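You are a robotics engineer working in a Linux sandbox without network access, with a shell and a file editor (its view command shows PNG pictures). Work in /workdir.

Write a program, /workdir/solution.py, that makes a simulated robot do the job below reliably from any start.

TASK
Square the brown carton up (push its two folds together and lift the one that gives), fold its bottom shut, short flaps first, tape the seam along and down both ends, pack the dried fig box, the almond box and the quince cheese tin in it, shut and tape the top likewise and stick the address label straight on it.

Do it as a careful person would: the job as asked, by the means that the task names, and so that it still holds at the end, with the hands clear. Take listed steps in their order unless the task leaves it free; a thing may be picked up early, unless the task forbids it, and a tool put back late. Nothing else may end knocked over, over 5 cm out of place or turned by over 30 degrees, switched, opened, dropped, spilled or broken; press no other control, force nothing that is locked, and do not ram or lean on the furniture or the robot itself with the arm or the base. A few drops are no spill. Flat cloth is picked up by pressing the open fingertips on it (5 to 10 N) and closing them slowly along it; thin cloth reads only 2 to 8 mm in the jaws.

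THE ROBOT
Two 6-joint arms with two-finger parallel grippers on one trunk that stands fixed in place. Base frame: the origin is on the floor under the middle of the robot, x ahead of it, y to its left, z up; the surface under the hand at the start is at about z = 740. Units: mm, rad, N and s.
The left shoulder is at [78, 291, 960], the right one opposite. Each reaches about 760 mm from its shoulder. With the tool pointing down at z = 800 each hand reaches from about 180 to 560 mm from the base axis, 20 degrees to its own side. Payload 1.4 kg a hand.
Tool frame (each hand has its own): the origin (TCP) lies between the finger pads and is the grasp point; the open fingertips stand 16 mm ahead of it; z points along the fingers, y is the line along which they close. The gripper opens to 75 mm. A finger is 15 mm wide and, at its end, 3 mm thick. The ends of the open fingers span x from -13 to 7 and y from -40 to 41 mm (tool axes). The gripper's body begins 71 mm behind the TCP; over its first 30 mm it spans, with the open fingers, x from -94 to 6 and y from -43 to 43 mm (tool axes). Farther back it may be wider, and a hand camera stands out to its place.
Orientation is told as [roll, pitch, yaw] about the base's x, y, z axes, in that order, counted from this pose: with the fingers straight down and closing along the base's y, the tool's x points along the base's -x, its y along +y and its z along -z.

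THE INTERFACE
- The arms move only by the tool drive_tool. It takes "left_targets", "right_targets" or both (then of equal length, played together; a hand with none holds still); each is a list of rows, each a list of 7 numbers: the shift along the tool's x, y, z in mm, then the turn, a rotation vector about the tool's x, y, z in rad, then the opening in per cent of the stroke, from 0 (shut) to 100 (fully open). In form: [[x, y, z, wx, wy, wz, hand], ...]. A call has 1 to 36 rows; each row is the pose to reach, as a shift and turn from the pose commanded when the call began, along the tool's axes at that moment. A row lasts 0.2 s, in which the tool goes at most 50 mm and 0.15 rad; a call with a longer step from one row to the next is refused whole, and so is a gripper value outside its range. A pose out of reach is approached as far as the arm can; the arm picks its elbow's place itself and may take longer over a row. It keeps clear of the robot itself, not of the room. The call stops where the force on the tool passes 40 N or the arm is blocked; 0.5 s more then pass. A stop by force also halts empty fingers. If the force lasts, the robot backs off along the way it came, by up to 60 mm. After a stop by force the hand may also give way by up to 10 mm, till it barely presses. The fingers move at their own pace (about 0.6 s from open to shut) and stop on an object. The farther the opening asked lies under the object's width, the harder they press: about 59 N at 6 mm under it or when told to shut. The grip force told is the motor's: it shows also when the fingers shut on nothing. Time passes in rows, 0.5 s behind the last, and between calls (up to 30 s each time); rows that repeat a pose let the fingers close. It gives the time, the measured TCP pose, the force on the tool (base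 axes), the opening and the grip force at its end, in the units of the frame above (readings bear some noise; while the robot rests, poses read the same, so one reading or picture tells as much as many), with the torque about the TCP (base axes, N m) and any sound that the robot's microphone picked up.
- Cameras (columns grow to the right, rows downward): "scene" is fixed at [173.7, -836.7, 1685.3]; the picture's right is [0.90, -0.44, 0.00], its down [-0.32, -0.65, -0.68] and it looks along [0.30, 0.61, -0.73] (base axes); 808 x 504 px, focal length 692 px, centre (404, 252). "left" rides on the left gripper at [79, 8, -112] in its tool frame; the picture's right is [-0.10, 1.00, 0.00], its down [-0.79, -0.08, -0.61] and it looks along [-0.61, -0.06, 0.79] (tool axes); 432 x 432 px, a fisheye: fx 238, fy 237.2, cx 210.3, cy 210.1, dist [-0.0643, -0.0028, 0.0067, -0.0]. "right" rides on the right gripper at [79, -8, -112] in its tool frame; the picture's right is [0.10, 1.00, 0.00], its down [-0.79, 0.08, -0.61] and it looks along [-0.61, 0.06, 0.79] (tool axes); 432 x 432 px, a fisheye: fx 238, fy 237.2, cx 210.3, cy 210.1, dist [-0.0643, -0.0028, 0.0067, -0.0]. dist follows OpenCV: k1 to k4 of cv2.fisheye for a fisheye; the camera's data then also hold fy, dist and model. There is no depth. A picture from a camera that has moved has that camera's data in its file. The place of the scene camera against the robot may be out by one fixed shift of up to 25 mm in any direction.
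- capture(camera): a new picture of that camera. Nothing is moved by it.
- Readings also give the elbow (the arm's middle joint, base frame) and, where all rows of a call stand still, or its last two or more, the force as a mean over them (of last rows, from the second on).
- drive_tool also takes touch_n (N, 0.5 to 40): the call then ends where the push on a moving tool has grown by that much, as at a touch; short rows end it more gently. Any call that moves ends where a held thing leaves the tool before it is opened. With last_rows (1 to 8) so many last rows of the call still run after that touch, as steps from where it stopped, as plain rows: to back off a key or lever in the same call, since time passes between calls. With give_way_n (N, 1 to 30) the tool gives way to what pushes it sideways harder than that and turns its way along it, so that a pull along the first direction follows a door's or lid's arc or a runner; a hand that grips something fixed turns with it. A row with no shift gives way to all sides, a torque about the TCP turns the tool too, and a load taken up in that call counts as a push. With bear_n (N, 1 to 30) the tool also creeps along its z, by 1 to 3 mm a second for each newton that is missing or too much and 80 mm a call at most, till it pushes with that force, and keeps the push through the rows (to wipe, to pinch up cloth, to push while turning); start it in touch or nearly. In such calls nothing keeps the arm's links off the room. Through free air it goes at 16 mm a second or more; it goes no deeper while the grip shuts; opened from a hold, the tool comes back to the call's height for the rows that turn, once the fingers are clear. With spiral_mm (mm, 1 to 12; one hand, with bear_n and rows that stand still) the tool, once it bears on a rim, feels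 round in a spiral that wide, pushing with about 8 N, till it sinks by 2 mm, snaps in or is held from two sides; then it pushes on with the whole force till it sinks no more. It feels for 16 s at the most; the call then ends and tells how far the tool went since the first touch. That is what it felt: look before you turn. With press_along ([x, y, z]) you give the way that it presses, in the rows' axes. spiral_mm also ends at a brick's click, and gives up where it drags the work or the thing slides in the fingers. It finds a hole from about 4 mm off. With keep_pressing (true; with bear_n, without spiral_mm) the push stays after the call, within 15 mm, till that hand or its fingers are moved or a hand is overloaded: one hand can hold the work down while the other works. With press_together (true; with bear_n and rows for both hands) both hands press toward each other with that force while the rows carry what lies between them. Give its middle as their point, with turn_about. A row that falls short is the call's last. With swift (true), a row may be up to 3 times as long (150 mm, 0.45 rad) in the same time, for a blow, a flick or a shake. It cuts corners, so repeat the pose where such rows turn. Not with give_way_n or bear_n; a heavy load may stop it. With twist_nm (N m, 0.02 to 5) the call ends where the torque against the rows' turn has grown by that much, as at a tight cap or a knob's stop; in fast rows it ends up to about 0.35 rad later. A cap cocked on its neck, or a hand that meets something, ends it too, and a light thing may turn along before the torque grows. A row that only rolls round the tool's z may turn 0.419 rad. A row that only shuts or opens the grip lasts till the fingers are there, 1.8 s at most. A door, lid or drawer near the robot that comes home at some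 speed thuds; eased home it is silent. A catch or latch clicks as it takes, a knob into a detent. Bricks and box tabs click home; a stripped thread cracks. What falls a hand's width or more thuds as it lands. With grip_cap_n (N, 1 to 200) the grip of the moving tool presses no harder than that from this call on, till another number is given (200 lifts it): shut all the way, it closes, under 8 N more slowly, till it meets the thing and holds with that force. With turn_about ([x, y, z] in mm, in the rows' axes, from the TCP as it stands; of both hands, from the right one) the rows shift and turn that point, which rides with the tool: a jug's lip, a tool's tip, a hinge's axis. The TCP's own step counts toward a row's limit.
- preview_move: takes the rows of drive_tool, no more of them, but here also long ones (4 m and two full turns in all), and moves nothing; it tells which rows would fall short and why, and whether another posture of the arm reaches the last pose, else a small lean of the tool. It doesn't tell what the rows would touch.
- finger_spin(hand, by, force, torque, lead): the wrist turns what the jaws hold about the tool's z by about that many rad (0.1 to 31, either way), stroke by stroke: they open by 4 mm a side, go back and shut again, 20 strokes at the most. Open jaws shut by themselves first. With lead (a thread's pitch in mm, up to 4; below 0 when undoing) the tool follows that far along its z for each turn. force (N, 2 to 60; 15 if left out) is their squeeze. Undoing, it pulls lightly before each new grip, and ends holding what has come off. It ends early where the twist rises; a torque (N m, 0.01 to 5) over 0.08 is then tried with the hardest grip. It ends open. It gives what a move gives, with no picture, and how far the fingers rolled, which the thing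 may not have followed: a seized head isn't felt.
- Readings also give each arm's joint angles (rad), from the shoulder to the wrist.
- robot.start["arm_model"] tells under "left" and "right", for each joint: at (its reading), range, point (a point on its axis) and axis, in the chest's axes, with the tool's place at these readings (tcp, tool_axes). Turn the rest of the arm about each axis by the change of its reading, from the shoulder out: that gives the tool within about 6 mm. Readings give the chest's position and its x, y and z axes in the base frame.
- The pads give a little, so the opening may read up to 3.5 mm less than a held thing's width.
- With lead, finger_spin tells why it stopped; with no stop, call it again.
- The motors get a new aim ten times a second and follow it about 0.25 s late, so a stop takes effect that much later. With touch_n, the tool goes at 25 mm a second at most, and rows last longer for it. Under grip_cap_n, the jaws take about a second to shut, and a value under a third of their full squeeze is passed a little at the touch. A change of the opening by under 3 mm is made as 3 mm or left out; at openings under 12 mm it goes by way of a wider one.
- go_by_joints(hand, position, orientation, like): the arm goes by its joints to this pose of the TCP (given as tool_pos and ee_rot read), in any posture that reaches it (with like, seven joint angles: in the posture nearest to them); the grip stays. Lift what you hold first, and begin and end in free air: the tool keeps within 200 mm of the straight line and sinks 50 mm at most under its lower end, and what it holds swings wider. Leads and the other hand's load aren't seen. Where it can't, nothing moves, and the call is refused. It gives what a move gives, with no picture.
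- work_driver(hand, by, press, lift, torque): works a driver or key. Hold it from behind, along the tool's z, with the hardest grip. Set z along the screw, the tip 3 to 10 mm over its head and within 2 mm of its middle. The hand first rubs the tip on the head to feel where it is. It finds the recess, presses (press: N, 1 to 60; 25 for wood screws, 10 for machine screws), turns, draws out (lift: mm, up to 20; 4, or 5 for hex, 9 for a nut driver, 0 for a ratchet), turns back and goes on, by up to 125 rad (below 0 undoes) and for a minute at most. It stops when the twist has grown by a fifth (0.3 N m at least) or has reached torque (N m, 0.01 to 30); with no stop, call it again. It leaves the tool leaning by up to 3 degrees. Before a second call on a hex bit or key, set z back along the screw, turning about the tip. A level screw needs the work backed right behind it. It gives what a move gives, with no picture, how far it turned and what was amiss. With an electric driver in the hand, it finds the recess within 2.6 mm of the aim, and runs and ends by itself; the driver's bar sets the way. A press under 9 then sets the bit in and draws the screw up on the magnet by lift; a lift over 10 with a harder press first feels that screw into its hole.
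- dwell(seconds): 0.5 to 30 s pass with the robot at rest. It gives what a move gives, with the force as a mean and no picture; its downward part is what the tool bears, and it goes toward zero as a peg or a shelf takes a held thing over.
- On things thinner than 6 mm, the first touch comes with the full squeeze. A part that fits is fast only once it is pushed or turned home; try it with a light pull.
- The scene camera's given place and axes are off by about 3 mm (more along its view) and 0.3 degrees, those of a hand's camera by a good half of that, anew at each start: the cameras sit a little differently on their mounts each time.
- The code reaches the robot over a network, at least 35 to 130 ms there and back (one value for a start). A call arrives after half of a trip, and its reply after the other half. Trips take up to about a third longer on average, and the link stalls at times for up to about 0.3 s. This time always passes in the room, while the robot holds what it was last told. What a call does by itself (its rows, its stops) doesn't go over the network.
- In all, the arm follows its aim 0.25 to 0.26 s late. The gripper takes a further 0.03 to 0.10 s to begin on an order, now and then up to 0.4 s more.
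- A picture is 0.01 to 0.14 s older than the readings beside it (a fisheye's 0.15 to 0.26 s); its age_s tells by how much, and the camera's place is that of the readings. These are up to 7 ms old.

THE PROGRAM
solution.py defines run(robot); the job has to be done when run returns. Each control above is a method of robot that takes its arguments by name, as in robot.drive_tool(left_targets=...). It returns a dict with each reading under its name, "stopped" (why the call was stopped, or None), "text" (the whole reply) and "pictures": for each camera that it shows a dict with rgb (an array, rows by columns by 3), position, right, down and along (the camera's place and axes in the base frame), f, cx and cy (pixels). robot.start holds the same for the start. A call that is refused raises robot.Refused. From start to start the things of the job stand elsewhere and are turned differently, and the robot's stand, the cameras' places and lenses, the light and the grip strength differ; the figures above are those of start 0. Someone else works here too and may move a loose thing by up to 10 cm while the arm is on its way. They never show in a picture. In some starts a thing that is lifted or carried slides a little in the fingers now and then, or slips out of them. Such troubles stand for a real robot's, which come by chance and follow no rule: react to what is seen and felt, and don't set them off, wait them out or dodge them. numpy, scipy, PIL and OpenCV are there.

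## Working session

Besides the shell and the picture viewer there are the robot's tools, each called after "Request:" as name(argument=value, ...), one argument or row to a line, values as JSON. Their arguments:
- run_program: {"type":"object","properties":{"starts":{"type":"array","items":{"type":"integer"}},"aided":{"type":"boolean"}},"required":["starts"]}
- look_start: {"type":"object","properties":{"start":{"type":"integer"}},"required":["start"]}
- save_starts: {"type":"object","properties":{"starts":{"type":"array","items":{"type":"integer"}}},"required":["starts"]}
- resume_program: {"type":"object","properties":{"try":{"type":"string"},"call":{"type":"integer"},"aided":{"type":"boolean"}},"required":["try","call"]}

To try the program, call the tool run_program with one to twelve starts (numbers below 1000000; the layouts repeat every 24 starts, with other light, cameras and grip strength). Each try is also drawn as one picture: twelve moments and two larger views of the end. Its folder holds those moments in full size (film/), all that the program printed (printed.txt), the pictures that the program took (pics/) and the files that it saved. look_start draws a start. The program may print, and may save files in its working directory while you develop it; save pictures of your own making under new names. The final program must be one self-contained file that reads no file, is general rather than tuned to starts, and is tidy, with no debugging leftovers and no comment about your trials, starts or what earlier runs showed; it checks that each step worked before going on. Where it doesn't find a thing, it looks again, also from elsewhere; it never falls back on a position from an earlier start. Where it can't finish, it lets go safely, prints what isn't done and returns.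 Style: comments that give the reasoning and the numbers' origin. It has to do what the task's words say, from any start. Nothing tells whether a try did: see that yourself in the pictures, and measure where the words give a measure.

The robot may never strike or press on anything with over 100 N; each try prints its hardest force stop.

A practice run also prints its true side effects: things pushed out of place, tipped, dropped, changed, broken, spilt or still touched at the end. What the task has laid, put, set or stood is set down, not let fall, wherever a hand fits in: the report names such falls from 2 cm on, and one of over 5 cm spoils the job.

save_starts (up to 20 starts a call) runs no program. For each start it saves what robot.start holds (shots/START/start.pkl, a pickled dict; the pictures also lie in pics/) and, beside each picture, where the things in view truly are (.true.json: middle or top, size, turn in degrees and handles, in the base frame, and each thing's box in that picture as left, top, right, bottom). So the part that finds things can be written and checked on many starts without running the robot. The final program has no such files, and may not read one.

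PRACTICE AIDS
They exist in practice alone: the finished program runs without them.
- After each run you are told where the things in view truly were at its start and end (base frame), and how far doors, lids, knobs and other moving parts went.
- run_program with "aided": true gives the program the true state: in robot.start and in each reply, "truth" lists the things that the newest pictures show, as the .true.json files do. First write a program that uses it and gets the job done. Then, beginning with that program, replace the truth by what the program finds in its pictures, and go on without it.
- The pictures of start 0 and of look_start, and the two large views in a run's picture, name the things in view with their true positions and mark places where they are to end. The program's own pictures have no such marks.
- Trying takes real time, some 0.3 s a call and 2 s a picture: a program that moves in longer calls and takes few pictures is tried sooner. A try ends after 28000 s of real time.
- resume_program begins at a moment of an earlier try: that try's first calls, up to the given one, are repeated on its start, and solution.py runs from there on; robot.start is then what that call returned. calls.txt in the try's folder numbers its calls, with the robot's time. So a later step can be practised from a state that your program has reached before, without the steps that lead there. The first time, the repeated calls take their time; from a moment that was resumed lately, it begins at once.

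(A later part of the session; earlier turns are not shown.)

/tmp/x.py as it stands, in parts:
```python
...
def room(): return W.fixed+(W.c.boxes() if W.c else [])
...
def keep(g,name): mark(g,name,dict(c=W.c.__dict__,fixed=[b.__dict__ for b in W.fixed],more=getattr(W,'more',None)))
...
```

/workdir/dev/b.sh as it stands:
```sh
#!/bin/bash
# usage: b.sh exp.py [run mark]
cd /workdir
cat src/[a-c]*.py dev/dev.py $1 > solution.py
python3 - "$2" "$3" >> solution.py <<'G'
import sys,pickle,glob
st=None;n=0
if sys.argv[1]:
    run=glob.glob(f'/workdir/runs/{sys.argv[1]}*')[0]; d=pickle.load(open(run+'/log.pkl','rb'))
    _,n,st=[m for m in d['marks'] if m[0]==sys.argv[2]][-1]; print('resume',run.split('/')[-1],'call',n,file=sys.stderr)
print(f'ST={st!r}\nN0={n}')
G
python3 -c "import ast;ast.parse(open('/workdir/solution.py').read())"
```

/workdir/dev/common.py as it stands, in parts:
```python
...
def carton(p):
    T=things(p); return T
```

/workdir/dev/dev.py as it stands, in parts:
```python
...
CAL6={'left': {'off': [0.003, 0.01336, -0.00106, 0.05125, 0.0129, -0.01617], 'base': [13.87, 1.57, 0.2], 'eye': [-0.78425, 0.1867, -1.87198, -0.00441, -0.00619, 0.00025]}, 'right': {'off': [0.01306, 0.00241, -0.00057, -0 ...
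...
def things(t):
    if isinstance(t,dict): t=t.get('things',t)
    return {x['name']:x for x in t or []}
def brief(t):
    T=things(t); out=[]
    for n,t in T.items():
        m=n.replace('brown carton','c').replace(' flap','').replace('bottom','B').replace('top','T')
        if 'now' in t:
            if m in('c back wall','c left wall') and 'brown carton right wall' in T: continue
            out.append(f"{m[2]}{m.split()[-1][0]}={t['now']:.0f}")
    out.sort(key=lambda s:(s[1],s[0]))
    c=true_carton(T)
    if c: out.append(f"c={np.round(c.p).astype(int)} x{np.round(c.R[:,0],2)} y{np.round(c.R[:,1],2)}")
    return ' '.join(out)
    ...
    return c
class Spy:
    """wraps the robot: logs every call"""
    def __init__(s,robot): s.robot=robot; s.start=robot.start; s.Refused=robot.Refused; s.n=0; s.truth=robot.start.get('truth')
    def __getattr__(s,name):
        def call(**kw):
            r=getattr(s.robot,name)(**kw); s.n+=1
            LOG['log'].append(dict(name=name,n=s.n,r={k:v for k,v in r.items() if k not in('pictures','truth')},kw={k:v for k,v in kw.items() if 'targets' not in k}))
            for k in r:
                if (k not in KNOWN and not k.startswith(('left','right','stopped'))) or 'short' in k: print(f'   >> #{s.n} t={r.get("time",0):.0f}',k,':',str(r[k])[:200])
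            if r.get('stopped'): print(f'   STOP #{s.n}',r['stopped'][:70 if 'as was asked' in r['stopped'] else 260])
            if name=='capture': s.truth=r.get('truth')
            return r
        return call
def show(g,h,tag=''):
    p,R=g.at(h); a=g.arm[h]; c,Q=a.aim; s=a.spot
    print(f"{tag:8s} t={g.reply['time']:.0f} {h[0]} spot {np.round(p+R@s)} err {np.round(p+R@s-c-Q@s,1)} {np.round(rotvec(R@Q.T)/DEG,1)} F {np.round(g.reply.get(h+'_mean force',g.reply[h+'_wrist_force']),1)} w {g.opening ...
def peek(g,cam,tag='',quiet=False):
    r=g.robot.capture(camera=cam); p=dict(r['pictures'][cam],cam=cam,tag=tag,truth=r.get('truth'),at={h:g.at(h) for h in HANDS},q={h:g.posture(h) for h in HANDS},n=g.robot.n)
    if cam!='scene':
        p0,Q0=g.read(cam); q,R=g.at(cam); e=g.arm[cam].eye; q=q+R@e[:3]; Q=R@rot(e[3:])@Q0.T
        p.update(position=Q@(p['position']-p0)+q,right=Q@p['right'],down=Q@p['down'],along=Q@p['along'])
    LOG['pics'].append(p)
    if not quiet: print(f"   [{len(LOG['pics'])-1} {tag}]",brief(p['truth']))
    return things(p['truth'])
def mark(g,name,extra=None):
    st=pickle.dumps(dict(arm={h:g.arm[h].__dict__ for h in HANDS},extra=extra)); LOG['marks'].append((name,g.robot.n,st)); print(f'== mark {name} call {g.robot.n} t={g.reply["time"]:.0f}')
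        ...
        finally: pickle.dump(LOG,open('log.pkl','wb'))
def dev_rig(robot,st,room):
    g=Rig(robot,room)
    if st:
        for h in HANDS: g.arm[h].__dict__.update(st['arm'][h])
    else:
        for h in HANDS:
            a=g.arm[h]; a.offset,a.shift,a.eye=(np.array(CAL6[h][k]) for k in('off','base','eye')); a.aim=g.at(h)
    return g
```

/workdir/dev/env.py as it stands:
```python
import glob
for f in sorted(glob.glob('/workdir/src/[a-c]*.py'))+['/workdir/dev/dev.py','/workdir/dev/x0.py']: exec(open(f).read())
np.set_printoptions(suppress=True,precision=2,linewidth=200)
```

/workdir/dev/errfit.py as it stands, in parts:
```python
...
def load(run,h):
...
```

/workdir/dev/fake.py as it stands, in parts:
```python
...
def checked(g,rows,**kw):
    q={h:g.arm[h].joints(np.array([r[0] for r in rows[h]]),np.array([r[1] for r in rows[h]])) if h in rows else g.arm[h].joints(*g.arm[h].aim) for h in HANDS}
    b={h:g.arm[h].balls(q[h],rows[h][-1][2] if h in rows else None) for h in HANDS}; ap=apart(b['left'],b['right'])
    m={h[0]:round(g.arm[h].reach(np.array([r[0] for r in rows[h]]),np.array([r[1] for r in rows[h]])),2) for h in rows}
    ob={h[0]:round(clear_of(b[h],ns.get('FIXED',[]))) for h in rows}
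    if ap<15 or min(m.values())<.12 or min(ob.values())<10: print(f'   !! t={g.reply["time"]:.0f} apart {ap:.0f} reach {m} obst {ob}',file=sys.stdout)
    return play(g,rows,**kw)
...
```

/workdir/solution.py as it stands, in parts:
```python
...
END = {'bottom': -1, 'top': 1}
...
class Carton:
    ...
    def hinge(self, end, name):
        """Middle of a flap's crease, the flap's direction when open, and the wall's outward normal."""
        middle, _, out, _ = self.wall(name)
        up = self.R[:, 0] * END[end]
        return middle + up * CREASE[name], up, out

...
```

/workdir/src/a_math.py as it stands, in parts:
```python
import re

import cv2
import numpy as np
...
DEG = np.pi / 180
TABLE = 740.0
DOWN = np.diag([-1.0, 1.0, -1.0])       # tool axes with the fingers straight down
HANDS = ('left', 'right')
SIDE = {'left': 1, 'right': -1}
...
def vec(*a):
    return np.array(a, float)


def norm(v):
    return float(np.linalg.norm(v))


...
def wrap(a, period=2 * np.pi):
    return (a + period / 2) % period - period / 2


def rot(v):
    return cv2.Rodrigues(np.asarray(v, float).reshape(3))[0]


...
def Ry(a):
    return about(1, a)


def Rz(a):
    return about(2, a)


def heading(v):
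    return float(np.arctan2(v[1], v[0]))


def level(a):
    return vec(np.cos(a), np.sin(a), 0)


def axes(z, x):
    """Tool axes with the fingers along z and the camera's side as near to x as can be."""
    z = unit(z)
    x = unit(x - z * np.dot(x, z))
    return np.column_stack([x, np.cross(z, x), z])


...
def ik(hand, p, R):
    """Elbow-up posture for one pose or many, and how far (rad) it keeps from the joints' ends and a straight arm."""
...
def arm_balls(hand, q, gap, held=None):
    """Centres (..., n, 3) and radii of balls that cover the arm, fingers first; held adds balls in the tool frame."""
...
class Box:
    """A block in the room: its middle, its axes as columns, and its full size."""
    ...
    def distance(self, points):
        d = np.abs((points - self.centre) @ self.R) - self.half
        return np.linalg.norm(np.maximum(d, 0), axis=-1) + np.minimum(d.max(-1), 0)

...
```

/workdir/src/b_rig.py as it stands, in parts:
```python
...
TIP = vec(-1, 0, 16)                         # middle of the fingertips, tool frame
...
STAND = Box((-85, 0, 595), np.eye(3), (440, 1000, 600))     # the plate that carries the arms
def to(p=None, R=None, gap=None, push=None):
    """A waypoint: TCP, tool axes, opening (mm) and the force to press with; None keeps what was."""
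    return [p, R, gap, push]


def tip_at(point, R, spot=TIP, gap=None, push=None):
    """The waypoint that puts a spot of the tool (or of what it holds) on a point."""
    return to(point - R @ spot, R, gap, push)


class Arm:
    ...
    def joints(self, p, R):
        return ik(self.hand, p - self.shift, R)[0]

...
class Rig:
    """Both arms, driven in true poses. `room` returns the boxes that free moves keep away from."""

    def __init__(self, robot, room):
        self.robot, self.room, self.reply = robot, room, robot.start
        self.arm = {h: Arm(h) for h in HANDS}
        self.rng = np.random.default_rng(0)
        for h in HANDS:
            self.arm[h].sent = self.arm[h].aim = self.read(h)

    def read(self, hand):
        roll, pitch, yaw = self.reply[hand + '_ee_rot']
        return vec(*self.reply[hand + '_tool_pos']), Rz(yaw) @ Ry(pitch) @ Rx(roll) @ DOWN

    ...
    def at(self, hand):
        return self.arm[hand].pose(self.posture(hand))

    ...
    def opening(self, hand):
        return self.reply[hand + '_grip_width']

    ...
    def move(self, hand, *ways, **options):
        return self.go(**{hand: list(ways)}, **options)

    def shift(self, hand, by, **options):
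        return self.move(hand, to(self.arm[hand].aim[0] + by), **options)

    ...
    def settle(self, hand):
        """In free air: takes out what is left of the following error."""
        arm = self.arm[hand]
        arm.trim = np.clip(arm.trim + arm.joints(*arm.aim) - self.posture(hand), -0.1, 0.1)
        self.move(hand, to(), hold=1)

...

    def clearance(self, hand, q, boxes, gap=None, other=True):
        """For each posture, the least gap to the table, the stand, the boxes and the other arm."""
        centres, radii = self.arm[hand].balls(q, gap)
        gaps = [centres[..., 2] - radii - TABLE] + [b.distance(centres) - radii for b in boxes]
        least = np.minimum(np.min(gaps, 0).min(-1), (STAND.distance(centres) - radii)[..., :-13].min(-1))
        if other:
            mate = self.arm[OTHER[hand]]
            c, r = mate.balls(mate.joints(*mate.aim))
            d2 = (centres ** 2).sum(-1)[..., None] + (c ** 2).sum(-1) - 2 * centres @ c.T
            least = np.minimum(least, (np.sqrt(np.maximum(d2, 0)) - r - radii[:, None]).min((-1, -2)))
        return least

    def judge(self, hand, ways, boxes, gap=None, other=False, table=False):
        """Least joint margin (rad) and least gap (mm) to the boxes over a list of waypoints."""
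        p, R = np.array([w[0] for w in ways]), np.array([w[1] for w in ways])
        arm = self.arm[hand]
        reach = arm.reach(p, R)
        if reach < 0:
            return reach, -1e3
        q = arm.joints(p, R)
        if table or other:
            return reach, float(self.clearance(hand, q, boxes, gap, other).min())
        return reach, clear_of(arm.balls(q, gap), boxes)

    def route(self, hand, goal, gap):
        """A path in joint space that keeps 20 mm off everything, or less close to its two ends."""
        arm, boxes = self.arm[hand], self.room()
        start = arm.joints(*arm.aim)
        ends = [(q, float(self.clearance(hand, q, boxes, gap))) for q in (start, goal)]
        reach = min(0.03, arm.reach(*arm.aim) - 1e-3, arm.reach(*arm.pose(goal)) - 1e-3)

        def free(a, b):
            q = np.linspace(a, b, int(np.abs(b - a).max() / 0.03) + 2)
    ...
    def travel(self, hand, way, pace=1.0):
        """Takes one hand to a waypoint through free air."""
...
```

```bash
cd /workdir && cat > /tmp/s1.py <<'E'
exec(open('/workdir/dev/env.py').read())
def pw(h,mid,fwd,down,rho,yaw,half=108.6):
    out=Rz(yaw)@Y*SIDE[h]; a=Rz(yaw)@X; cam=a*np.sin(rho)-Z*np.cos(rho); R=axes((a*np.sin(fwd)-out*np.cos(fwd))*np.cos(down)-Z*np.sin(down),cam)
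    return mid+out*half-R@TIP,R
for (y,yaw) in ((-70,10),(-30,5),(0,0),(-100,15)):
  for h in HANDS:
    best=[]
    for fwd in (-10,0,10,20,30,38):
      for rho in (-90,-60,-30,0,30,60,90):
        P=[vec(410,y,905),vec(460,y,945),vec(500,y,858),vec(400,y,853),vec(450,y,890),vec(490,y,838)]
        w=[pw(h,p,fwd*DEG,11*DEG,rho*DEG,yaw*DEG) for p in P]; q,m=ik(h,np.array([k[0] for k in w]),np.array([k[1] for k in w]))
        cc,r=arm_balls(h,q,0); d=(STAND.distance(cc)-r)[:,:-13].min(); d2=(STAND.distance(cc)-r)[:,-5:].min(); low=(cc[...,2]-r).min()-TABLE
        best.append((round(float(m.min()),2),fwd,rho,round(min(d,d2)),round(low)))
    best.sort(reverse=True); print(y,yaw,h,best[:6])
E
python3 /tmp/s1.py
```

```text
-70 10 left [(0.33, 10, -30, 110, 29), (0.31, 10, -60, 107, 59), (0.3, 0, 30, 102, 30), (0.29, 10, 0, 94, 18), (0.28, 0, 0, 124, 18), (0.26, 0, -30, 143, 30)]
-70 10 right [(0.28, 38, 30, 95, 27), (0.27, 38, 60, 71, 61), (0.26, 38, 0, 114, 18), (0.24, 38, -30, 128, 25), (0.22, 38, -60, 137, 48), (0.2, 38, -90, 123, 74)]
-30 5 left [(0.3, 20, -30, 103, 28), (0.3, 10, 30, 96, 30), (0.29, 20, -60, 109, 56), (0.28, 10, 0, 119, 18), (0.26, 20, 0, 88, 18), (0.26, 10, -30, 137, 29)]
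-30 5 right [(0.34, 30, 30, 89, 28), (0.32, 30, 0, 109, 18), (0.3, 38, -30, 97, 25), (0.3, 38, -60, 105, 48), (0.3, 30, -30, 124, 26), (0.27, 30, -60, 130, 52)]
0 0 left [(0.32, 20, 30, 92, 29), (0.3, 20, 0, 114, 18), (0.28, 30, -30, 97, 26), (0.28, 20, -30, 130, 28), (0.27, 30, -60, 104, 52), (0.26, 20, -60, 127, 56)]
0 0 right [(0.32, 20, 30, 92, 29), (0.3, 20, 0, 114, 18), (0.28, 30, -30, 97, 26), (0.28, 20, -30, 130, 28), (0.27, 30, -60, 104, 52), (0.26, 20, -60, 127, 56)]
-100 15 left [(0.37, 0, -30, 117, 30), (0.35, 0, -60, 106, 62), (0.33, 0, 0, 101, 18), (0.29, 0, -90, 97, 72), (0.29, -10, 60, 89, 59), (0.28, -10, 30, 109, 29)]
-100 15 right [(0.11, 38, 60, 111, 61), (0.11, 38, 30, 135, 27), (0.11, 38, 0, 155, 18), (0.1, 38, -30, 170, 25), (0.09, 38, -60, 155, 48), (0.08, 38, -90, 139, 74)]
```

```bash
cd /workdir && mkdir -p old && cp -r src dev old/
cat > src/c_model.py <<'E'


# ---------------------------------------------------------------- the carton

# Measured in the pictures: length and width, the board, the flaps, and their creases' heights from the middle.
LONG, SHORT, BOARD, FLAP = 210.0, 150.0, 3.6, 75.0
CREASE = {'near': 55.5, 'left': 52.0, 'far': 55.5, 'right': 52.0}
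WALLS = tuple(CREASE)
UP, LOW = 1, -1               # the two ends
SQUARE, FLAT = np.pi / 2, 2 * DEG
LID = 55.5 + BOARD / 2        # from the middle to the outside of the shut long flaps
RIM = 55.5 + FLAP             # from the middle to the edge of the open long flaps


class Carton:
    """Twelve boards. Its axes are the base's when it stands with its long side to the robot; p is its middle.

    skew is the angle at which the far wall has risen over the near one; flaps count inward from open.
    """

    def __init__(self, p, R, skew=SQUARE, flaps=None):
        self.p, self.R, self.skew = np.array(p, float), R, skew
        self.flaps = dict(flaps or {(e, w): 0.0 for e in (UP, LOW) for w in WALLS})

    def but(self, **change):
        return Carton(**{**self.__dict__, **change})

    def moved(self, xy, yaw):
        """The same carton, standing elsewhere."""
        return self.but(p=vec(*xy, self.p[2]), R=Rz(yaw))

    @property
    def yaw(self):
        return heading(self.R[:, 1]) - np.pi / 2

    def place(self, x, y, z):
        return self.p + self.R @ vec(x, y, z)

    def wall(self, name):
        """Middle, direction along it (leftward or away), outward normal and length of a wall."""
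        rise = vec(np.sin(self.skew), -np.cos(self.skew), 0)
        sign = 1 if name in ('far', 'left') else -1
        if name in ('near', 'far'):
            middle, along, out, length = rise * SHORT / 2, Y, X, LONG
        else:
            middle, along, out, length = Y * LONG / 2, rise, np.cross(Z, rise), SHORT
        return self.p + self.R @ (middle + out * BOARD / 2) * sign, self.R @ along, self.R @ out * sign, length

    def on_flap(self, name, angle, radius, lift=0.0, end=UP):
        """A point at this radius from the crease, `lift` off the flap's outer face, with the flap at this angle."""
        middle, _, out, _ = self.wall(name)
        up, c, s = self.R[:, 2] * end, np.cos(angle), np.sin(angle)
        return middle + up * CREASE[name] + (up * c - out * s) * radius + (out * c + up * s) * (lift + BOARD / 2)

    def panels(self):
        """The boards as boxes: first axis away from the carton's middle, second along the wall."""
        boxes = {}
        for name in WALLS:
            middle, along, out, length = self.wall(name)
            boxes[name] = Box(middle, np.column_stack([self.R[:, 2], along, out]), (2 * CREASE[name], length, BOARD))
            for end in (UP, LOW):
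                up, c, s = self.R[:, 2] * end, np.cos(self.flaps[end, name]), np.sin(self.flaps[end, name])
                R = np.column_stack([up * c - out * s, along, out * c + up * s])
                boxes[end, name] = Box(middle + up * CREASE[name] + R[:, 0] * FLAP / 2, R, (FLAP, length - 6, BOARD))
        return boxes

    def boxes(self, without=()):
        return [box for name, box in self.panels().items() if name not in without]

    def bent(self, name, angle):
        return self.but(flaps={**self.flaps, (UP, name): angle})


def standing(xy, yaw, shut_below):
    """A square carton with its upper end open, on its shut bottom or on the edges of its open flaps."""
    flaps = {(e, w): SQUARE * (e == LOW and shut_below) for e in (UP, LOW) for w in WALLS}
    return Carton(vec(*xy, TABLE + (LID if shut_below else RIM)), Rz(yaw), SQUARE, flaps)
E
python3 - <<'E'
import json
d=json.load(open('/workdir/start0/pics/000_scene.json')); print(d)
E
python3 - <<'E'
import pickle,numpy as np
d=pickle.load(open('/workdir/runs/042_start6/log.pkl','rb'))
for p in d['pics'][-1:]:
    for t in (p['truth']['things'] if isinstance(p['truth'],dict) else p['truth']): print(t)
E
```

```text
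{'position': [173.7, -836.7, 1685.3], 'right': [0.8962, -0.4436, 0.0], 'down': [-0.324, -0.6546, -0.6831], 'along': [0.303, 0.6122, -0.7304], 'f': 692.4, 'cx': 404.0, 'cy': 252.0, 'age_s': 0.065}
{'name': 'brown carton', 'centre': [413.0, -40.0, 871.0], 'size': [210.0, 111.0, 4.0], 'yaw': -19.0, 'tilt': 90, 'foot_top_z': [816.0, 927.0]}
{'name': 'dried fig box', 'centre': [418.0, 396.0, 758.0], 'size': [100.0, 52.0, 36.0], 'yaw': 10.0, 'tilt': 0, 'foot_top_z': [740.0, 776.0]}
{'name': 'brown carton inside', 'top': [438.0, 32.0, 921.0], 'size': [198.0, 138.0], 'yaw': -19.0}
{'name': 'quince cheese tin', 'centre': [385.0, -386.0, 762.0], 'size': [52.0, 52.0, 44.0], 'yaw': -91.0, 'tilt': 0, 'foot_top_z': [740.0, 784.0]}
{'name': 'address label', 'centre': [595.0, 200.0, 815.0], 'size': [76.0, 114.0, 0.0], 'yaw': -90.0, 'tilt': 0, 'foot_top_z': [814.0, 816.0]}
{'name': 'brown carton back bottom flap', 'centre': [456.0, 67.0, 927.0], 'handles': [[479.0, 28.0, 927.0]], 'moves': 'turns', 'axis': [0.95, -0.32, 0.0], 'pivot': [469.0, 103.0, 927.0], 'now': 90.4, 'shut_open': [90.0, 0.0]}
{'name': 'brown carton right bottom flap', 'centre': [507.0, 11.0, 921.0], 'handles': [[470.0, -1.0, 919.0]], 'moves': 'turns', 'axis': [-0.36, -0.93, 0.0], 'pivot': [542.0, -3.0, 923.0], 'now': 93.4, 'shut_open': [90.0, 0.0]}
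{'name': 'brown carton front bottom flap', 'centre': [425.0, -4.0, 927.0], 'handles': [[403.0, 35.0, 927.0]], 'moves': 'turns', 'axis': [-0.95, 0.32, 0.0], 'pivot': [413.0, -40.0, 927.0], 'now': 90.2, 'shut_open': [90.0, 0.0]}
{'name': 'red tape gun', 'centre': [280.0, 82.0, 1026.0], 'size': [307.0, 125.0, 58.0], 'yaw': -6.0, 'tilt': 96, 'foot_top_z': [864.0, 1188.0], 'handles': [[210.0, 93.0, 1090.0]]}
{'name': 'brown carton left bottom flap', 'centre': [375.0, 52.0, 923.0], 'handles': [[412.0, 64.0, 922.0]], 'moves': 'turns', 'axis': [0.36, 0.93, 0.0], 'pivot': [340.0, 66.0, 923.0], 'now': 90.7, 'shut_open': [90.0, 0.0]}
{'name': 'brown carton back wall', 'centre': [469.0, 103.0, 871.0], 'moves': 'turns', 'axis': [0.0, 0.0, 1.0], 'pivot': [567.0, 68.0, 871.0], 'now': 92.6, 'shut_open': [90.0, 0.0]}
{'name': 'brown carton right wall', 'centre': [542.0, -3.0, 871.0], 'moves': 'turns', 'axis': [0.0, 0.0, 1.0], 'pivot': [513.0, -72.0, 871.0], 'now': 87.4, 'shut_open': [90.0, 0.0]}
{'name': 'brown carton left wall', 'centre': [340.0, 66.0, 871.0], 'moves': 'turns', 'axis': [0.0, 0.0, 1.0], 'pivot': [369.0, 135.0, 871.0], 'now': 87.4, 'shut_open': [90.0, 0.0]}
{'name': 'brown carton right top flap', 'centre': [542.0, -3.0, 781.0], 'handles': [[542.0, -3.0, 752.0]], 'moves': 'turns', 'axis': [0.36, 0.93, 0.0], 'pivot': [542.0, -3.0, 820.0], 'now': -0.0, 'shut_open': [90.0, 0.0]}
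{'name': 'brown carton back top flap', 'centre': [468.0, 102.0, 778.0], 'handles': [[468.0, 102.0, 748.0]], 'moves': 'turns', 'axis': [-0.95, 0.32, 0.0], 'pivot': [469.0, 103.0, 816.0], 'now': 1.2, 'shut_open': [90.0, 0.0]}
{'name': 'brown carton front top flap', 'centre': [413.0, -40.0, 778.0], 'handles': [[413.0, -39.0, 748.0]], 'moves': 'turns', 'axis': [0.95, -0.32, 0.0], 'pivot': [413.0, -40.0, 816.0], 'now': 0.7, 'shut_open': [90.0, 0.0]}
```

```bash
cd /workdir && for r in 041 042 043; do echo "== $r"; sed -n '/^def exp/,/^ST=/p' runs/${r}_start6/solution.py | grep -v '^ST=' | cut -c1-260; grep -v '^   \[' runs/${r}_start6/log.txt | cut -c1-170 | head -32; done
```

```text
== 041
def exp(robot,st):
    g=restore(robot,st); end='bottom'; c=W.c; h='right'; g2=W.more; a=LONG/2+BOARD; r=12.5
    go,at=tape(g,c,end,g2)
    rehold(g,c,end); keep(g,'near')
    for k in range(8):
        go((a-4+4*k,r,-55,1,-3),free=(0,1,0),tag='edge')
        if at()[2]<-2 or (DRY and k==3): break
    z=min(at()[2],-5); go((a+r,z,-55,-3.5,-.7),free=(0,1,1),tag='wall'); go((a+r,-30,-55,-3.5,-.7),free=(0,1,1),tag='wall'); go((a+r,-50,-55,-3.5,-.7),free=(0,1,1),tag='wall')
    peek(g,'scene','wall'); keep(g,'down')
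    for th in (-42,-32,-22):
        go((a+r,-50,th,-3.5,0),free=(0,1,1),tag='cut'); peek(g,'scene','cut',True)
    go((a+r,-50,-22,0,0),(a+r+40,-50,-22,0,0),tag='away'); peek(g,'scene','away'); keep(g,'taped')
touch  t=321 at [-122.4   -2.1  -58. ] err [-1.3 -2.1 -8. ] rot [ 0.6  0.8 -0.1] feel [-0.1 -0.2  1.1] fix [0. 0. 0.]
press  t=322 at [-117.5   -1.7  -54.7] err [ 3.6 -1.7 -4.7] rot [ 0.8  1.6 -0.1] feel [ 3.7 -0.8  1.3] fix [0. 2. 6.]
up     t=324 at [-117.9    1.5  -24.3] err [3.2 1.5 0.7] rot [ 0.7  1.7 -0.2] feel [ 3.6 -0.9  1.9] fix [ 0.  3. 10.]
up     t=326 at [-117.3    2.1   -2.1] err [3.8 2.1 1.9] rot [ 0.7  1.6 -0.1] feel [ 3.6 -0.7  1.9] fix [ 0.  2. 10.]
edge   t=327 at [-116.1    0.2   -0.4] err [ 5.   0.2 -2.4] rot [ 0.8  1.9 -0.1] feel [ 3.5 -1.2  2.2] fix [0. 0. 8.]
edge   t=328 at [-114.    -1.1    9.7] err [ 4.1 -1.1  4.7] rot [ 0.2  1.9 -0.3] feel [ 3.4 -0.4  0.7] fix [ 0. -0.  8.]
   >> #169 t=329 heard : rip
edge   t=329 at [-67.3   2.2  19.7] err [47.8  2.2 11.7] rot [0.8 7.3 3.2] feel [ 0.6 -1.5 -0.3] fix [0. 1. 8.]
   >> #171 t=332 heard : rip
top    t=332 at [-55.7  -1.7  16.7] err [ 6.6 -1.7  4.2] rot [-0.1  1.6  0.6] feel [ 0.2  1.  -7.2] fix [ 0. -1.  0.]
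top    t=334 at [-56.6  -1.1  16.5] err [12.  -1.1  4. ] rot [0.1 2.6 2.1] feel [-0.3  0.9 -8.3] fix [-5.  0.  0.]
top    t=336 at [-51.9   0.6  16.2] err [-18.3   0.6   3.7] rot [-0.2  0.1 -0.1] feel [ 0.8  1.2 -7.9] fix [-15.   1.   0.]
   >> #178 t=346 heard : rip, rip
top    t=346 at [-6.6  2.  15.3] err [-6.6  2.   2.8] rot [-0.1 -0.8 -0.3] feel [ 1.3  0.3 -6.9] fix [-0.  1.  0.]
   >> #179 t=350 heard : rip, rip
top    t=350 at [37.   1.5 14.3] err [2.  1.5 1.8] rot [ 0.  -0.5  0.4] feel [ 1.5 -0.9 -6.1] fix [ 5. -1.  0.]
   >> #180 t=354 heard : rip, rip
top    t=354 at [71.  0. 14.] err [1.  0.  1.5] rot [ 0.  -0.5  0.1] feel [ 2.  -1.1 -6. ] fix [ 3. -2.  0.]
   >> #181 t=357 heard : rip
top    t=357 at [94.8 -1.1 13.6] err [ 0.2 -1.1  1.1] rot [ 0.7 -1.   0.1] feel [ 2.8 -1.3 -5.7] fix [ 3. -2.  0.]
   >> #183 t=361 heard : rip
rehold   t=364 l spot [475.  30. 924.] err [-1.5  0.4 -4.5] [ 0.2  0.3 -0.1] F [ 2.8 -1.6 10.8] w 40.3
== mark near call 186 t=364
edge   t=366 at [107.7   2.2  13.4] err [3.1 2.2 0.9] rot [ 0.5 -0.5  0.5] feel [ 2.6 -1.4 -1.7] fix [ 2. -1.  0.]
edge   t=367 at [113.5   1.1  12.7] err [4.9 1.1 0.2] rot [ 0.4 -0.3  0.8] feel [ 2.2 -1.3 -1.9] fix [ 2. -3.  0.]
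edge   t=368 at [125.6  -5.7  -4.1] err [ 13.   -5.7 -16.6] rot [2.4 1.8 1.3] feel [ 0.7 -0.5 -0.8] fix [ 2. -4.  0.]
   >> #190 t=370 heard : rip
wall   t=370 at [121.3   0.5  -4.9] err [0.2 0.5 0.1] rot [ 0.7 -0.3 -0.4] feel [-2.5 -0.3  0.1] fix [2. 1. 0.]
wall   t=372 at [119.5  12.   -4.2] err [-1.6 12.  25.8] rot [-3.3 -1.7 -0.2] feel [-3.7  0.7 -3. ] fix [ 2.  0. -0.]
wall   t=375 at [118.6  22.8  -3.7] err [-2.5 22.8 46.3] rot [-9.4 -4.6  0.5] feel [-5.2  2.5 -7.5] fix [  2.  -9. -21.]
== mark down call 193 t=375
cut    t=378 at [118.5  37.9   4.2] err [-2.6 37.9 54.2] rot [-17.1  -6.2   2.6] feel [-4.6  1.3 -8. ] fix [  2. -27. -58.]
== 042
def exp(robot,st):
    g=restore(robot,st); end='bottom'; c=W.c; h='right'; g2=W.more; a=LONG/2+BOARD; r=12.5
    go,at,fix=taper(g,c,end,g2,(2,-1,0)); th=-74
    go((a-10,r,th,1,-4),free=(1,1,0),tag='turn')
    for k in range(8):
        go((a-4+4*k,r,th,1,-3),free=(0,1,0),tag='edge')
        if at()[2]<-2 or (DRY and k==3): break
    z=min(at()[2],-12); go((a+r,z,th,-1.5,-.7),free=(0,1,1),tag='wall'); go((a+r,-28,th,-3,-.7),free=(0,1,1),tag='wall'); go((a+r,-45,th,-3,-.7),free=(0,1,1),tag='wall')
    peek(g,'scene','wall'); keep(g,'down')
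    for th in (-62,-52,-44,-36,-28,-20):
        go((a+r,-45,th,-3,0),free=(0,1,0),tag=f'cut{th}'); peek(g,'scene',f'cut{th}',True)
        if 'snap' in g.reply.get('heard',''): break
    keep(g,'cut')
turn   t=368 at [100.4   1.6  11.5] err [ 1.8  1.6 -1. ] rot [ 0.9 -0.6  0.3] feel [ 3.7 -2.  -2.8] fix [ 2. -1.  0.]
edge   t=370 at [106.7   1.5  11.2] err [ 2.1  1.5 -1.3] rot [ 0.8 -0.8  0.8] feel [ 3.2 -1.9 -2.2] fix [ 1. -2.  0.]
edge   t=371 at [109.8   0.7  11.6] err [ 1.2  0.7 -0.9] rot [ 0.9 -0.9  0.9] feel [ 4.1 -2.7 -1.9] fix [ 1. -3.  0.]
edge   t=372 at [120.1   1.    3.7] err [ 7.5  1.  -8.8] rot [1.  0.7 1.5] feel [ 1.6 -1.2 -1.8] fix [ 1. -4.  0.]
edge   t=373 at [125.7  -3.8 -11. ] err [  9.1  -3.8 -23.5] rot [2.9 1.8 1.4] feel [ 2.2 -1.6  0.1] fix [ 1. -5.  0.]
   >> #192 t=375 heard : rip
wall   t=375 at [121.8   1.1 -12.2] err [ 0.7  1.1 -0.2] rot [ 0.5 -0.5  0.2] feel [ 0.4 -1.4 -0. ] fix [ 1. -2.  0.]
wall   t=376 at [120.8   3.5 -12. ] err [-0.3  3.5 16. ] rot [-1.3 -1.8  0.2] feel [-1.9 -0.6 -1.9] fix [ 1. -3.  0.]
   >> #194 t=378 heard : rip
wall   t=378 at [121.3  -2.  -47.8] err [ 0.2 -2.  -2.8] rot [ 0.4 -2.6  0.5] feel [-1.  -1.1 -1.4] fix [  1.  -5. -12.]
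== mark down call 195 t=378
cut-62 t=381 at [124.9   4.  -48.9] err [ 3.8  4.  -3.9] rot [-0.8 -0.6  0.9] feel [-2.3 -0.9 -0.1] fix [  1.  -4. -10.]
cut-52 t=384 at [125.3   4.8 -45.7] err [ 4.2  4.8 -0.7] rot [-1.6 -0.2  0.7] feel [-2.6 -1.  -0.1] fix [  1.  -7. -10.]
cut-44 t=386 at [125.    4.9 -42.7] err [3.9 4.9 2.3] rot [-2.4 -0.2  1.5] feel [-1.5 -3.6  1.6] fix [  1. -11. -10.]
   >> #202 t=388 heard : snap
cut-36 t=388 at [126.8   5.1 -41.6] err [5.7 5.1 3.4] rot [-2.7 -0.3  1.7] feel [-2.2 -3.2  1.2] fix [  1. -12. -10.]
== mark cut call 203 t=388
== 043
def exp(robot,st):
    g=restore(robot,st); end='bottom'; c=W.c; h='right'; g2=W.more; a=LONG/2+BOARD; r=12.5
    go,at,fix=taper(g,c,end,g2,(0,-5,-5)); go((a+r,-45,-45,0,0),(a+r+30,-45,-45,0,0),tag='away')
    g.move('left',to(push=0*Z),to(g.arm['left'].aim[0]+35*Z),speed=10)
    R=Rz(62*DEG); pose2=(vec(450,-510,769)-R@vec(-105,-25,0),R); gun_put(g,pose2,g2); W.more=g2
    mid,far,left,ws=seam_frame(c,end)
    g.travel('left',tip_at(mid-far*170+Z*20,axes(far*.75-Z*.66,-Z),gap=75)); peek(g,'left','near end'); keep(g,'taped')
    c=tumble(g,c,0*Z,(470,0),a0=54*DEG); keep(g,'lying')
    c=tumble(g,c,c.R[:,0]*33,(460,0),a0=62*DEG); keep(g,'upright')
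away   t=391 at [147.9  -2.  -47.8] err [-3.2 -2.  -2.8] rot [-0.2 -0.5 -0.2] feel [ 1.6 -1.7  1.3] fix [ 0. -5. -5.]
== mark taped call 214 t=417
pinch    t=432 l spot [464. 106. 869.] err [-1.6 -0.1 -2.2] [-0.   0.6  0.1] F [ 3.7  9.  -1.9] w 50.0
         t=432 r spot [416. -44. 861.] err [  0.8  -1.4 -10.7] [-0.6  1.3 -0.5] F [ -6.8 -11.5   3.4] w 49.8
up       t=436 l spot [467.  74. 939.] err [-2.6 -4.3 12.2] [-2.5 -1.  -1.3] F [-4.7  8.7  1.5] w 50.0
         t=436 r spot [468. -77. 909.] err [ -2.2   2.  -17.9] [-2.8  1.6  0.1] F [-3.5 -7.  -0.9] w 49.8
up       t=440 l spot [475.  74. 885.] err [ 5.3 -4.7 14.6] [-2.6 -1.7  0.4] F [-4.5  5.6  1.9] w 50.0
         t=440 r spot [459. -75. 857.] err [-10.9   3.3 -13.4] [-1.9  0.9  1.9] F [-7.4 -7.1 -0.9] w 49.8
down     t=442 l spot [476.  74. 864.] err [ 6.3 -4.3 14.5] [-2.7 -1.6  0.6] F [-4.4  6.2  3.8] w 50.0
         t=442 r spot [460. -75. 838.] err [-10.1   3.5 -12.2] [-1.9  1.3  2.2] F [-5.9 -6.4  0.6] w 49.8
== mark lying call 228 t=445
pinch    t=460 l spot [446.  76. 839.] err [ 1.  -0.4  1. ] [-0.1 -0.4  0.1] F [-2.3 11.4  3.5] w 50.0
         t=460 r spot [444. -82. 831.] err [ 0.4 -0.8 -6.8] [-0.   1.1 -0.1] F [ -1.8 -11.6   2.5] w 49.8
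up       t=463 l spot [459.  77. 909.] err [-1.2 -2.   4.7] [-0.8 -0.6 -0.6] F [-4.2  8.4  1.2] w 50.0
         t=463 r spot [458. -77. 894.] err [ -2.    1.7 -10.5] [-1.2  0.8  0.1] F [-3.6 -8.6  0.4] w 49.8
up       t=467 l spot [462.  75. 878.] err [ 1.7 -3.1  7.5] [-1.4 -1.3 -0.1] F [-4.3  6.4  2.3] w 50.0
         t=467 r spot [454. -75. 862.] err [-6.4  3.2 -8.5] [-1.3  1.1  1.3] F [-5.7 -5.7  0.6] w 49.8
down     t=469 l spot [465.  77. 859.] err [ 5.4 -1.9  9. ] [-1.4 -2.   0.2] F [-1.4  8.   2. ] w 50.0
         t=469 r spot [460. -75. 851.] err [-0.3  3.4  1.1] [ 0.6 -0.7  0.9] F [-4.4 -6.4  2.1] w 49.8
== mark upright call 242 t=472
```

```bash
cd /workdir && python3 - <<'E'
import re
s=open('src/b_rig.py').read()
a=s.index('    def judge(self'); b=s.index('    def route(self')
s=s[:a]+'''    def judge(self, hand, ways, boxes, gap=None, other=True):
        """Least joint margin (rad) and least gap (mm) over a list of waypoints."""
        p, R = np.array([w[0] for w in ways]), np.array([w[1] for w in ways])
        arm = self.arm[hand]
        reach = arm.reach(p, R)
        if reach < 0:
            return reach, -1e3
        return reach, float(self.clearance(hand, arm.joints(p, R), boxes, gap, other).min())

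    def choose(self, hand, options, plan, boxes, gap=None, room=8, other=True):
        """The option whose waypoints leave 0.2 rad at the joints and `room` mm around the arm, or come nearest.

        Each option begins with its cost, in shares of these margins; `plan` makes the waypoints of the rest.
        Returns the share that is reached, and the option.
        """
        best = -np.inf, -np.inf, None
        for cost, *option in sorted(options, key=lambda o: o[0]):
            if 1 - cost <= best[0]:
                break
            reach, clear = self.judge(hand, plan(*option), boxes, gap, other)
            share = min(reach / 0.2, clear / room, 1)
            if share - cost > best[0]:
                best = share - cost, share, option
        return best[1:]

'''+s[b:]
s=s.replace('''    """Both arms, driven in true poses. `room` returns the boxes that free moves keep away from."""

    def __init__(self, robot, room):
        self.robot, self.room, self.reply = robot, room, robot.start
''','''    """Both arms, driven in true poses, and the things that free moves keep away from."""

    def __init__(self, robot):
        self.robot, self.reply = robot, robot.start
        self.carton, self.things = None, {}
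''')
s=s.replace('''    def clearance(self''','''    def room(self, without=()):
        """The boxes of all things and of the carton's boards, but for the named ones."""
        boxes = [box for name, box in self.things.items() if name not in without]
        return boxes + (self.carton.boxes(without) if self.carton else [])

    def clearance(self''')
open('src/b_rig.py','w').write(s)
s=open('src/a_math.py').read()
s=s.replace("import re\n","import re\nfrom itertools import product\n")
open('src/a_math.py','w').write(s)

d=open('dev/dev.py').read()
old=open('old/src/c_model.py').read(); old=old[old.index('class Carton'):]
old=old.replace('Carton','OldCarton').replace('WALLS','OWALLS').replace('CREASE','OCREASE')
a=d.index('def brief'); b=d.index('class Spy')
new='''OCREASE={'front':55.5,'back':55.5,'left':52.,'right':52.}; OWALLS=('front','left','back','right'); END={'bottom':-1,'top':1}
'''+old+'''
def old_carton(T):
    c=OldCarton(np.zeros(3),np.eye(3)); c.known=set()
    for w in ('right','left','back'):
        t=T.get(f'brown carton {w} wall')
        if t: c.skew=(180-t['now'] if w=='back' else t['now'])*DEG
    A=[];B=[]
    for e in END:
        for w in OWALLS:
            t=T.get(f'brown carton {w} {e} flap')
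            if t:
                c.known.add((e,w)); c.flaps[e,w]=t['now']*DEG; A+=[c.hinge(e,w)[0],c.panels()[e,w].centre]; B+=[t['pivot'],t['centre']]
    for w in OWALLS[1:]:
        t=T.get(f'brown carton {w} wall')
        if t: A.append(c.wall(w)[0]); B.append(t['centre'])
    if len(A)<4: return None
    A=np.array(A);B=np.array(B,float); r,_=Rotation.align_vectors(B-B.mean(0),A-A.mean(0)); c.R=r.as_matrix(); c.p=B.mean(0)-c.R@A.mean(0)
    return c
def true_carton(T,like=None):
    "new-frame carton; labelled as near to `like` as can be"
    o=old_carton(T or {})
    if o is None: return None
    L=like.R if like else (np.eye(3) if abs(o.R[2,0])>.7 else Ry(-np.pi/2))
    Rs=[np.column_stack([np.cross(o.R[:,1]*sy,o.R[:,0]*sz),o.R[:,1]*sy,o.R[:,0]*sz]) for sy in(1,-1) for sz in(1,-1)]
    R=max(Rs,key=lambda R:np.trace(L.T@R)); f,b=o.wall('front')[0],o.wall('back')[0]; d=R.T@(b-f); d*=np.sign(d[0])
    c=Carton((f+b)/2,R,np.arctan2(d[0]-BOARD,-d[1]),like.flaps if like else None); c.known=set()
    for w in WALLS:
        ow=min(OWALLS,key=lambda k:norm(o.wall(k)[0]-c.wall(w)[0]))
        for e in (UP,LOW):
            oe='top' if (o.R[:,0]@R[:,2])*e>0 else 'bottom'
            if (oe,ow) in o.known: c.flaps[e,w]=o.flaps[oe,ow]; c.known.add((e,w))
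    known=c.known; del c.known; true_carton.known=known
    return c
def tell(c,known=None):
    if c is None: return '-'
    f=lambda e:' '.join(f"{w[0]}{c.flaps[e,w]/DEG:.0f}" if known is None or (e,w) in known else w[0]+'?' for w in WALLS)
    tilt=np.arccos(np.clip(c.R[2,2],-1,1))/DEG
    return f"c={np.round(c.p).astype(int)} yaw {c.yaw/DEG:.1f} skew {c.skew/DEG:.0f}"+(f" tilt {tilt:.0f} z{np.round(c.R[:,2],2)}" if tilt>1.5 else '')+f" UP {f(UP)} LOW {f(LOW)}"
def brief(t,like=None):
    c=true_carton(things(t),like); return tell(c,true_carton.known if c else None)
'''
d=d[:a]+new+d[b:]
d=d.replace("brief(p['truth']))","brief(p['truth'],g.carton))").replace("n=g.robot.n)\n    if cam","n=g.robot.n,prior=g.carton and dict(g.carton.__dict__),gap={h:g.opening(h) for h in HANDS})\n    if cam")
d=d[:d.index('def dev_rig')]+'''def keep(g,name,more=None): mark(g,name,dict(c=g.carton.__dict__,things={k:b.__dict__ for k,b in g.things.items()},more=more))
def restore(robot,st):
    g=Rig(robot); g.things={'fig':Box((418,396,758),Rz(10*DEG),(100,52,36)),'almond':Box((417,288,757),Rz(-80*DEG),(85,50,34)),'tin':Box((385,-385,762),np.eye(3),(52,52,44)),'feeder':Box((610,200,779),np.eye(3),(145,120,78)),'gun':Box((514,-466,769),Rz(10*DEG),(310,130,58)),'leaflet':Box((950,-50,870),np.eye(3),(260,440,265))}
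    if st:
        for h in HANDS: g.arm[h].__dict__.update(st['arm'][h])
        e=st['extra']; g.more=e.get('more')
        if 'things' in e:
            g.carton=Carton(**e['c'])
            for k,v in e['things'].items(): g.things[k]=Box(v['centre'],v['R'],v['half']*2)
            for k in set(g.things)-set(e['things']): del g.things[k]
    else:
        for h in HANDS:
            a=g.arm[h]; a.offset,a.shift,a.eye=(np.array(CAL6[h][k]) for k in('off','base','eye')); a.aim=g.at(h)
    return g
DRY=False
def look(g,cam='scene',tag=''):
    T=peek(g,cam,tag); c=true_carton(T,g.carton) if T else None
    g.carton=c or g.carton; return g.carton
'''
open('dev/dev.py','w').write(d)
f=open('dev/fake.py').read()
f=f.replace("ns.get('FIXED',[])","list(g.things.values())")
open('dev/fake.py','w').write(f)
E
sed -i 's#cat src/\[a-c\]\*.py dev/dev.py#cat src/[a-cf-w]*.py dev/dev.py#' dev/b.sh
cat > dev/B <<'E'
#!/bin/bash
cd /workdir; dev/b.sh $1 $2 $3 && python3 dev/fake.py 2>&1 | cut -c1-200 | tail -${4:-40}
E
cat > dev/env.py <<'E'
import glob
for f in sorted(glob.glob('/workdir/src/[a-w]*.py'))+['/workdir/dev/dev.py']: exec(open(f).read())
np.set_printoptions(suppress=True,precision=2,linewidth=200)
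E
cat > src/h_flaps.py <<'E'


# ---------------------------------------------------------------- folding the flaps

TIP_END = vec(-2, 0, 16)      # middle of the shut fingertips' end face
NOTHING = np.zeros(3)


def spring_back(angle):
    """Where a flap comes to rest after it was bent this far (measured from 50 to 155 degrees)."""
    return max(0.62 * (angle - 10 * DEG), 0)


def flap_hold(c, wall, side, angle=0.0, lean=52 * DEG):
    """A grip on an open flap, 20 mm deep, from a hand that leans along it: upright, it would be out of reach."""
    _, along, out, _ = c.wall(wall)
    edge = c.R[:, 2] * np.cos(angle) - out * np.sin(angle)
    return to(c.on_flap(wall, angle, 55, -BOARD / 2) + along * side * 40,
              axes(-edge * np.cos(lean) - along * side * np.sin(lean), along * side))


def swing(rig, hand, wall, side, goal, lift=5):
    """Moves the standing carton by the flap that the hand holds."""
    c = rig.carton
    ways = [flap_hold(c.moved((c.p + (goal.p - c.p) * t)[:2], c.yaw + wrap(goal.yaw - c.yaw) * t), wall, side)
            for t in np.linspace(0, 1, 6)]
    rig.move(hand, *[to(p + lift * Z, R) for p, R, *_ in ways], ways[-1], speed=12, turn=0.08, hold=1)
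    rig.carton = c.moved(goal.p[:2], goal.yaw)


def leave_flap(rig, hand):
    rig.move(hand, to(gap=40), hold=2)
    rig.shift(hand, 35 * Z - 20 * rig.arm[hand].aim[1][:, 2], speed=14)
    rig.arm[hand].spot = TIP


def crease(rig, hand, wall, last):
    """Folds a flap inward with the fingertips on its edge.

    A push on its face would slide the empty carton away. Pressing down on the edge folds it with a force that the
    table takes, and adds the friction for the 1.2 N inward that get it started.
    """
    long = wall in ('near', 'far')

    def way(angle, lean, pitch, camera, off, lift=0.0, down=0.0, inward=0.0, gap=None):
        _, along, out, _ = rig.carton.wall(wall)
        lean = min(lean + angle / 5, max(lean, 20 * DEG))
        R = rot(out * pitch) @ axes(-Z * np.cos(lean) - out * np.sin(lean), camera * out)
        return tip_at(rig.carton.on_flap(wall, angle, FLAP) + along * off + lift * Z, R, TIP_END, gap,
                      -down * Z - inward * out)

    # The tips' end face holds best on the edge when the hand leans outward a little.
    first = rig.carton.flaps[UP, wall]
    options = [(abs(lean - 14) / 120 + abs(pitch) / 150 + abs(off) / 500, lean * DEG, pitch * DEG, camera, off)
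               for lean, pitch, camera, off in product(range(-26, 27, 5), range(-24, 25, 6), (1, -1),
                                                       (0, -35, 35, -70, 70) if long else (0, -25, 25))]
    plan = lambda *o: [way(first, *o, lift=15)] + [way(a, *o) for a in np.linspace(first, last, 4)]
    share, how = rig.choose(hand, options, plan, rig.room([(UP, wall)]), 0)
    print('crease', wall, hand, round(share, 2), np.round(vec(*how[:2]) / DEG), how[2:])
    rig.arm[hand].spot = TIP_END
    rig.travel(hand, way(first, *how, lift=15, gap=0))
    rig.settle(hand)
    first = look(rig, hand, 'edge').flaps[UP, wall]
    # Forces measured on a long flap; a short one is 0.7 times as stiff.
    scale = 1.0 if long else 0.8
    down = lambda a: scale * np.interp(a / DEG, [0, 35, 60, 90], [9, 9, 7.5, 4.5])
    inward = lambda a: np.interp(a / DEG, [0, 15, 60, 90], [0, 1.2, 0.5, 0])
    rig.move(hand, way(first, *how, lift=1), speed=5, hold=1)
    arc = np.linspace(first, last, int((last - first) / (7 * DEG)) + 2)
    rig.move(hand, *[way(a, *how, down=down(a), inward=inward(a)) for a in arc], speed=6, hold=1)
    show(rig, hand, 'creased'); peek(rig, 'scene', 'creased')
    rest = spring_back(last)
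    rig.move(hand, way(last - 10 * DEG, *how, down=2), way((last + rest) / 2, *how, lift=3), way(rest, *how, lift=8),
             way(rest, *how, lift=25), speed=10)
    rig.carton = rig.carton.bent(wall, rest)
    return look(rig, hand, 'free')


def overbend(rig, hand, wall):
    """Bends a creased short flap on to 153 degrees, so that it comes to rest level and the long ones pass over it.

    One finger pushes it down while the other stands outside the wall; shutting them then leaves the carton in place.
    """
    def way(height, gap, lean, off, down=0.0):
        c = rig.carton
        middle, along, out, _ = c.wall(wall)
        R = axes(-Z * np.cos(lean) + along * np.sin(lean), -along)
        outside = BOARD / 2 + np.interp(gap, [20, 58], [0, 6])
        return tip_at(middle + Z * (CREASE[wall] + height) + along * off + out * (outside - gap / 2), R, TIP, gap,
                      -down * Z)

    options = [(abs(lean - 4) / 100, lean * DEG, off) for lean, off in product(range(0, 21, 4), range(-40, -9, 5))]
    plan = lambda *o: [way(60, 58, *o), way(-33, 58, *o)]
    share, how = rig.choose(hand, options, plan, rig.room([(UP, wall), wall]), 58, room=10)
    print('overbend', wall, hand, round(share, 2), how)
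    rig.arm[hand].spot = TIP
    rig.travel(hand, way(62, 58, *how))
    rig.settle(hand)
    look(rig, hand, 'over')
    rig.move(hand, way(45, 58, *how), way(25, 58, *how, 4), way(0, 58, *how, 4.5), way(-33, 58, *how, 3), speed=7, hold=1)
    show(rig, hand, 'down'); peek(rig, hand, 'down')
    rig.move(hand, *[way(-33, gap, *how, 2.5) for gap in (50, 42, 34, 27, 20)], hold=3, grip_cap_n=20)
    show(rig, hand, 'squeezed'); peek(rig, hand, 'squeezed')
    rig.move(hand, way(-30, 32, *how, 2), way(-20, 40, *how, 1), way(20, 40, *how), speed=10, grip_cap_n=200)
    rig.carton = rig.carton.bent(wall, SQUARE)
    return look(rig, hand, 'free')


def seam(c):
    """Middle of the lid, and as rows the directions along the seam (leftward), across it (to the robot), and up."""
    along = level(c.yaw + np.pi / 2)
    return c.p + Z * LID, np.array([along, np.cross(Z, along), Z])


def hold_shut(rig):
    """The open left hand comes down on both long flaps and stays, leaning away from where the tape begins."""
    spot = vec(6, 0, 16)

    def way(height, lean, gap=None, down=0.0):
        middle, (along, _, _) = seam(rig.carton)
        return tip_at(middle + along * 35 + Z * height, axes(-Z * np.cos(lean) - along * np.sin(lean), along), spot, gap,
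                      -down * Z)

    lean = 33 * DEG
    rig.arm['left'].spot = spot
    rig.travel('left', way(68, lean, 60))
    rig.settle('left')
    look(rig, 'left', 'straddle')
    rig.move('left', way(40, lean), speed=8)
    rig.move('left', way(28, lean, down=6), way(18, lean, down=11), way(8, lean, 40, 13), way(0, lean, down=14),
             speed=4, hold=2)
    show(rig, 'left', 'straddle')
    rig.carton = rig.carton.bent('near', SQUARE).bent('far', SQUARE)
    return look(rig, 'left', 'shut')
E
cat > dev/y1.py <<'E'
HOME={'left':to(vec(300,300,1000),DOWN),'right':to(vec(300,-330,1000),DOWN)}
def exp(robot,st):
    g=restore(robot,st); g.carton=standing((430,0),-8*DEG,False)
    p,R=g.at('right'); yaw=heading(R[:,2])-np.pi/2; c=standing((0,0),yaw,False); g.carton=c.moved((p-flap_hold(c,'far',-1)[0])[:2],yaw); print(tell(g.carton))
    swing(g,'right','far',-1,standing((430,-50),8*DEG,False)); leave_flap(g,'right'); look(g,'right','swung')
    for h,w in (('right','right'),('left','left')):
        crease(g,h,w,85*DEG); overbend(g,h,w)
    keep(g,'shorts')
    g.travel('left',HOME['left'])
    crease(g,'right','far',91*DEG); crease(g,'right','near',91*DEG); g.travel('right',HOME['right']); keep(g,'longs')
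    hold_shut(g); keep(g,'shut')
E
dev/B dev/y1.py 031 held
```

```text
c=[429   1 870] yaw -8.4 skew 90 UP n0 l0 f0 r0 LOW n0 l0 f0 r0
   !! t=0 apart 256 reach {'r': -1.0} obst {'r': 232}
   !! t=2 apart 287 reach {'r': -1.0} obst {'r': 232}
   !! t=3 apart 291 reach {'r': -1.0} obst {'r': 236}
crease right right 1 [14. 18.] [-1, 0]
   !! t=5 apart 302 reach {'r': -1.0} obst {'r': 253}
overbend right right 0.89 [0.20943951023931956, -40]
crease left left 1 [ 14. -12.] [1, 0]
overbend left left 0.85 [0.20943951023931956, -40]
== mark shorts call 24 t=64
crease far right 1 [-26.  24.] [-1, 0]
crease near right -0.34 [24.  0.] [1, 0]
   !! t=95 apart 269 reach {'r': 0.08} obst {'r': 208}
== mark longs call 36 t=98
== mark shut call 40 t=107resume 031_start6 call 35
```

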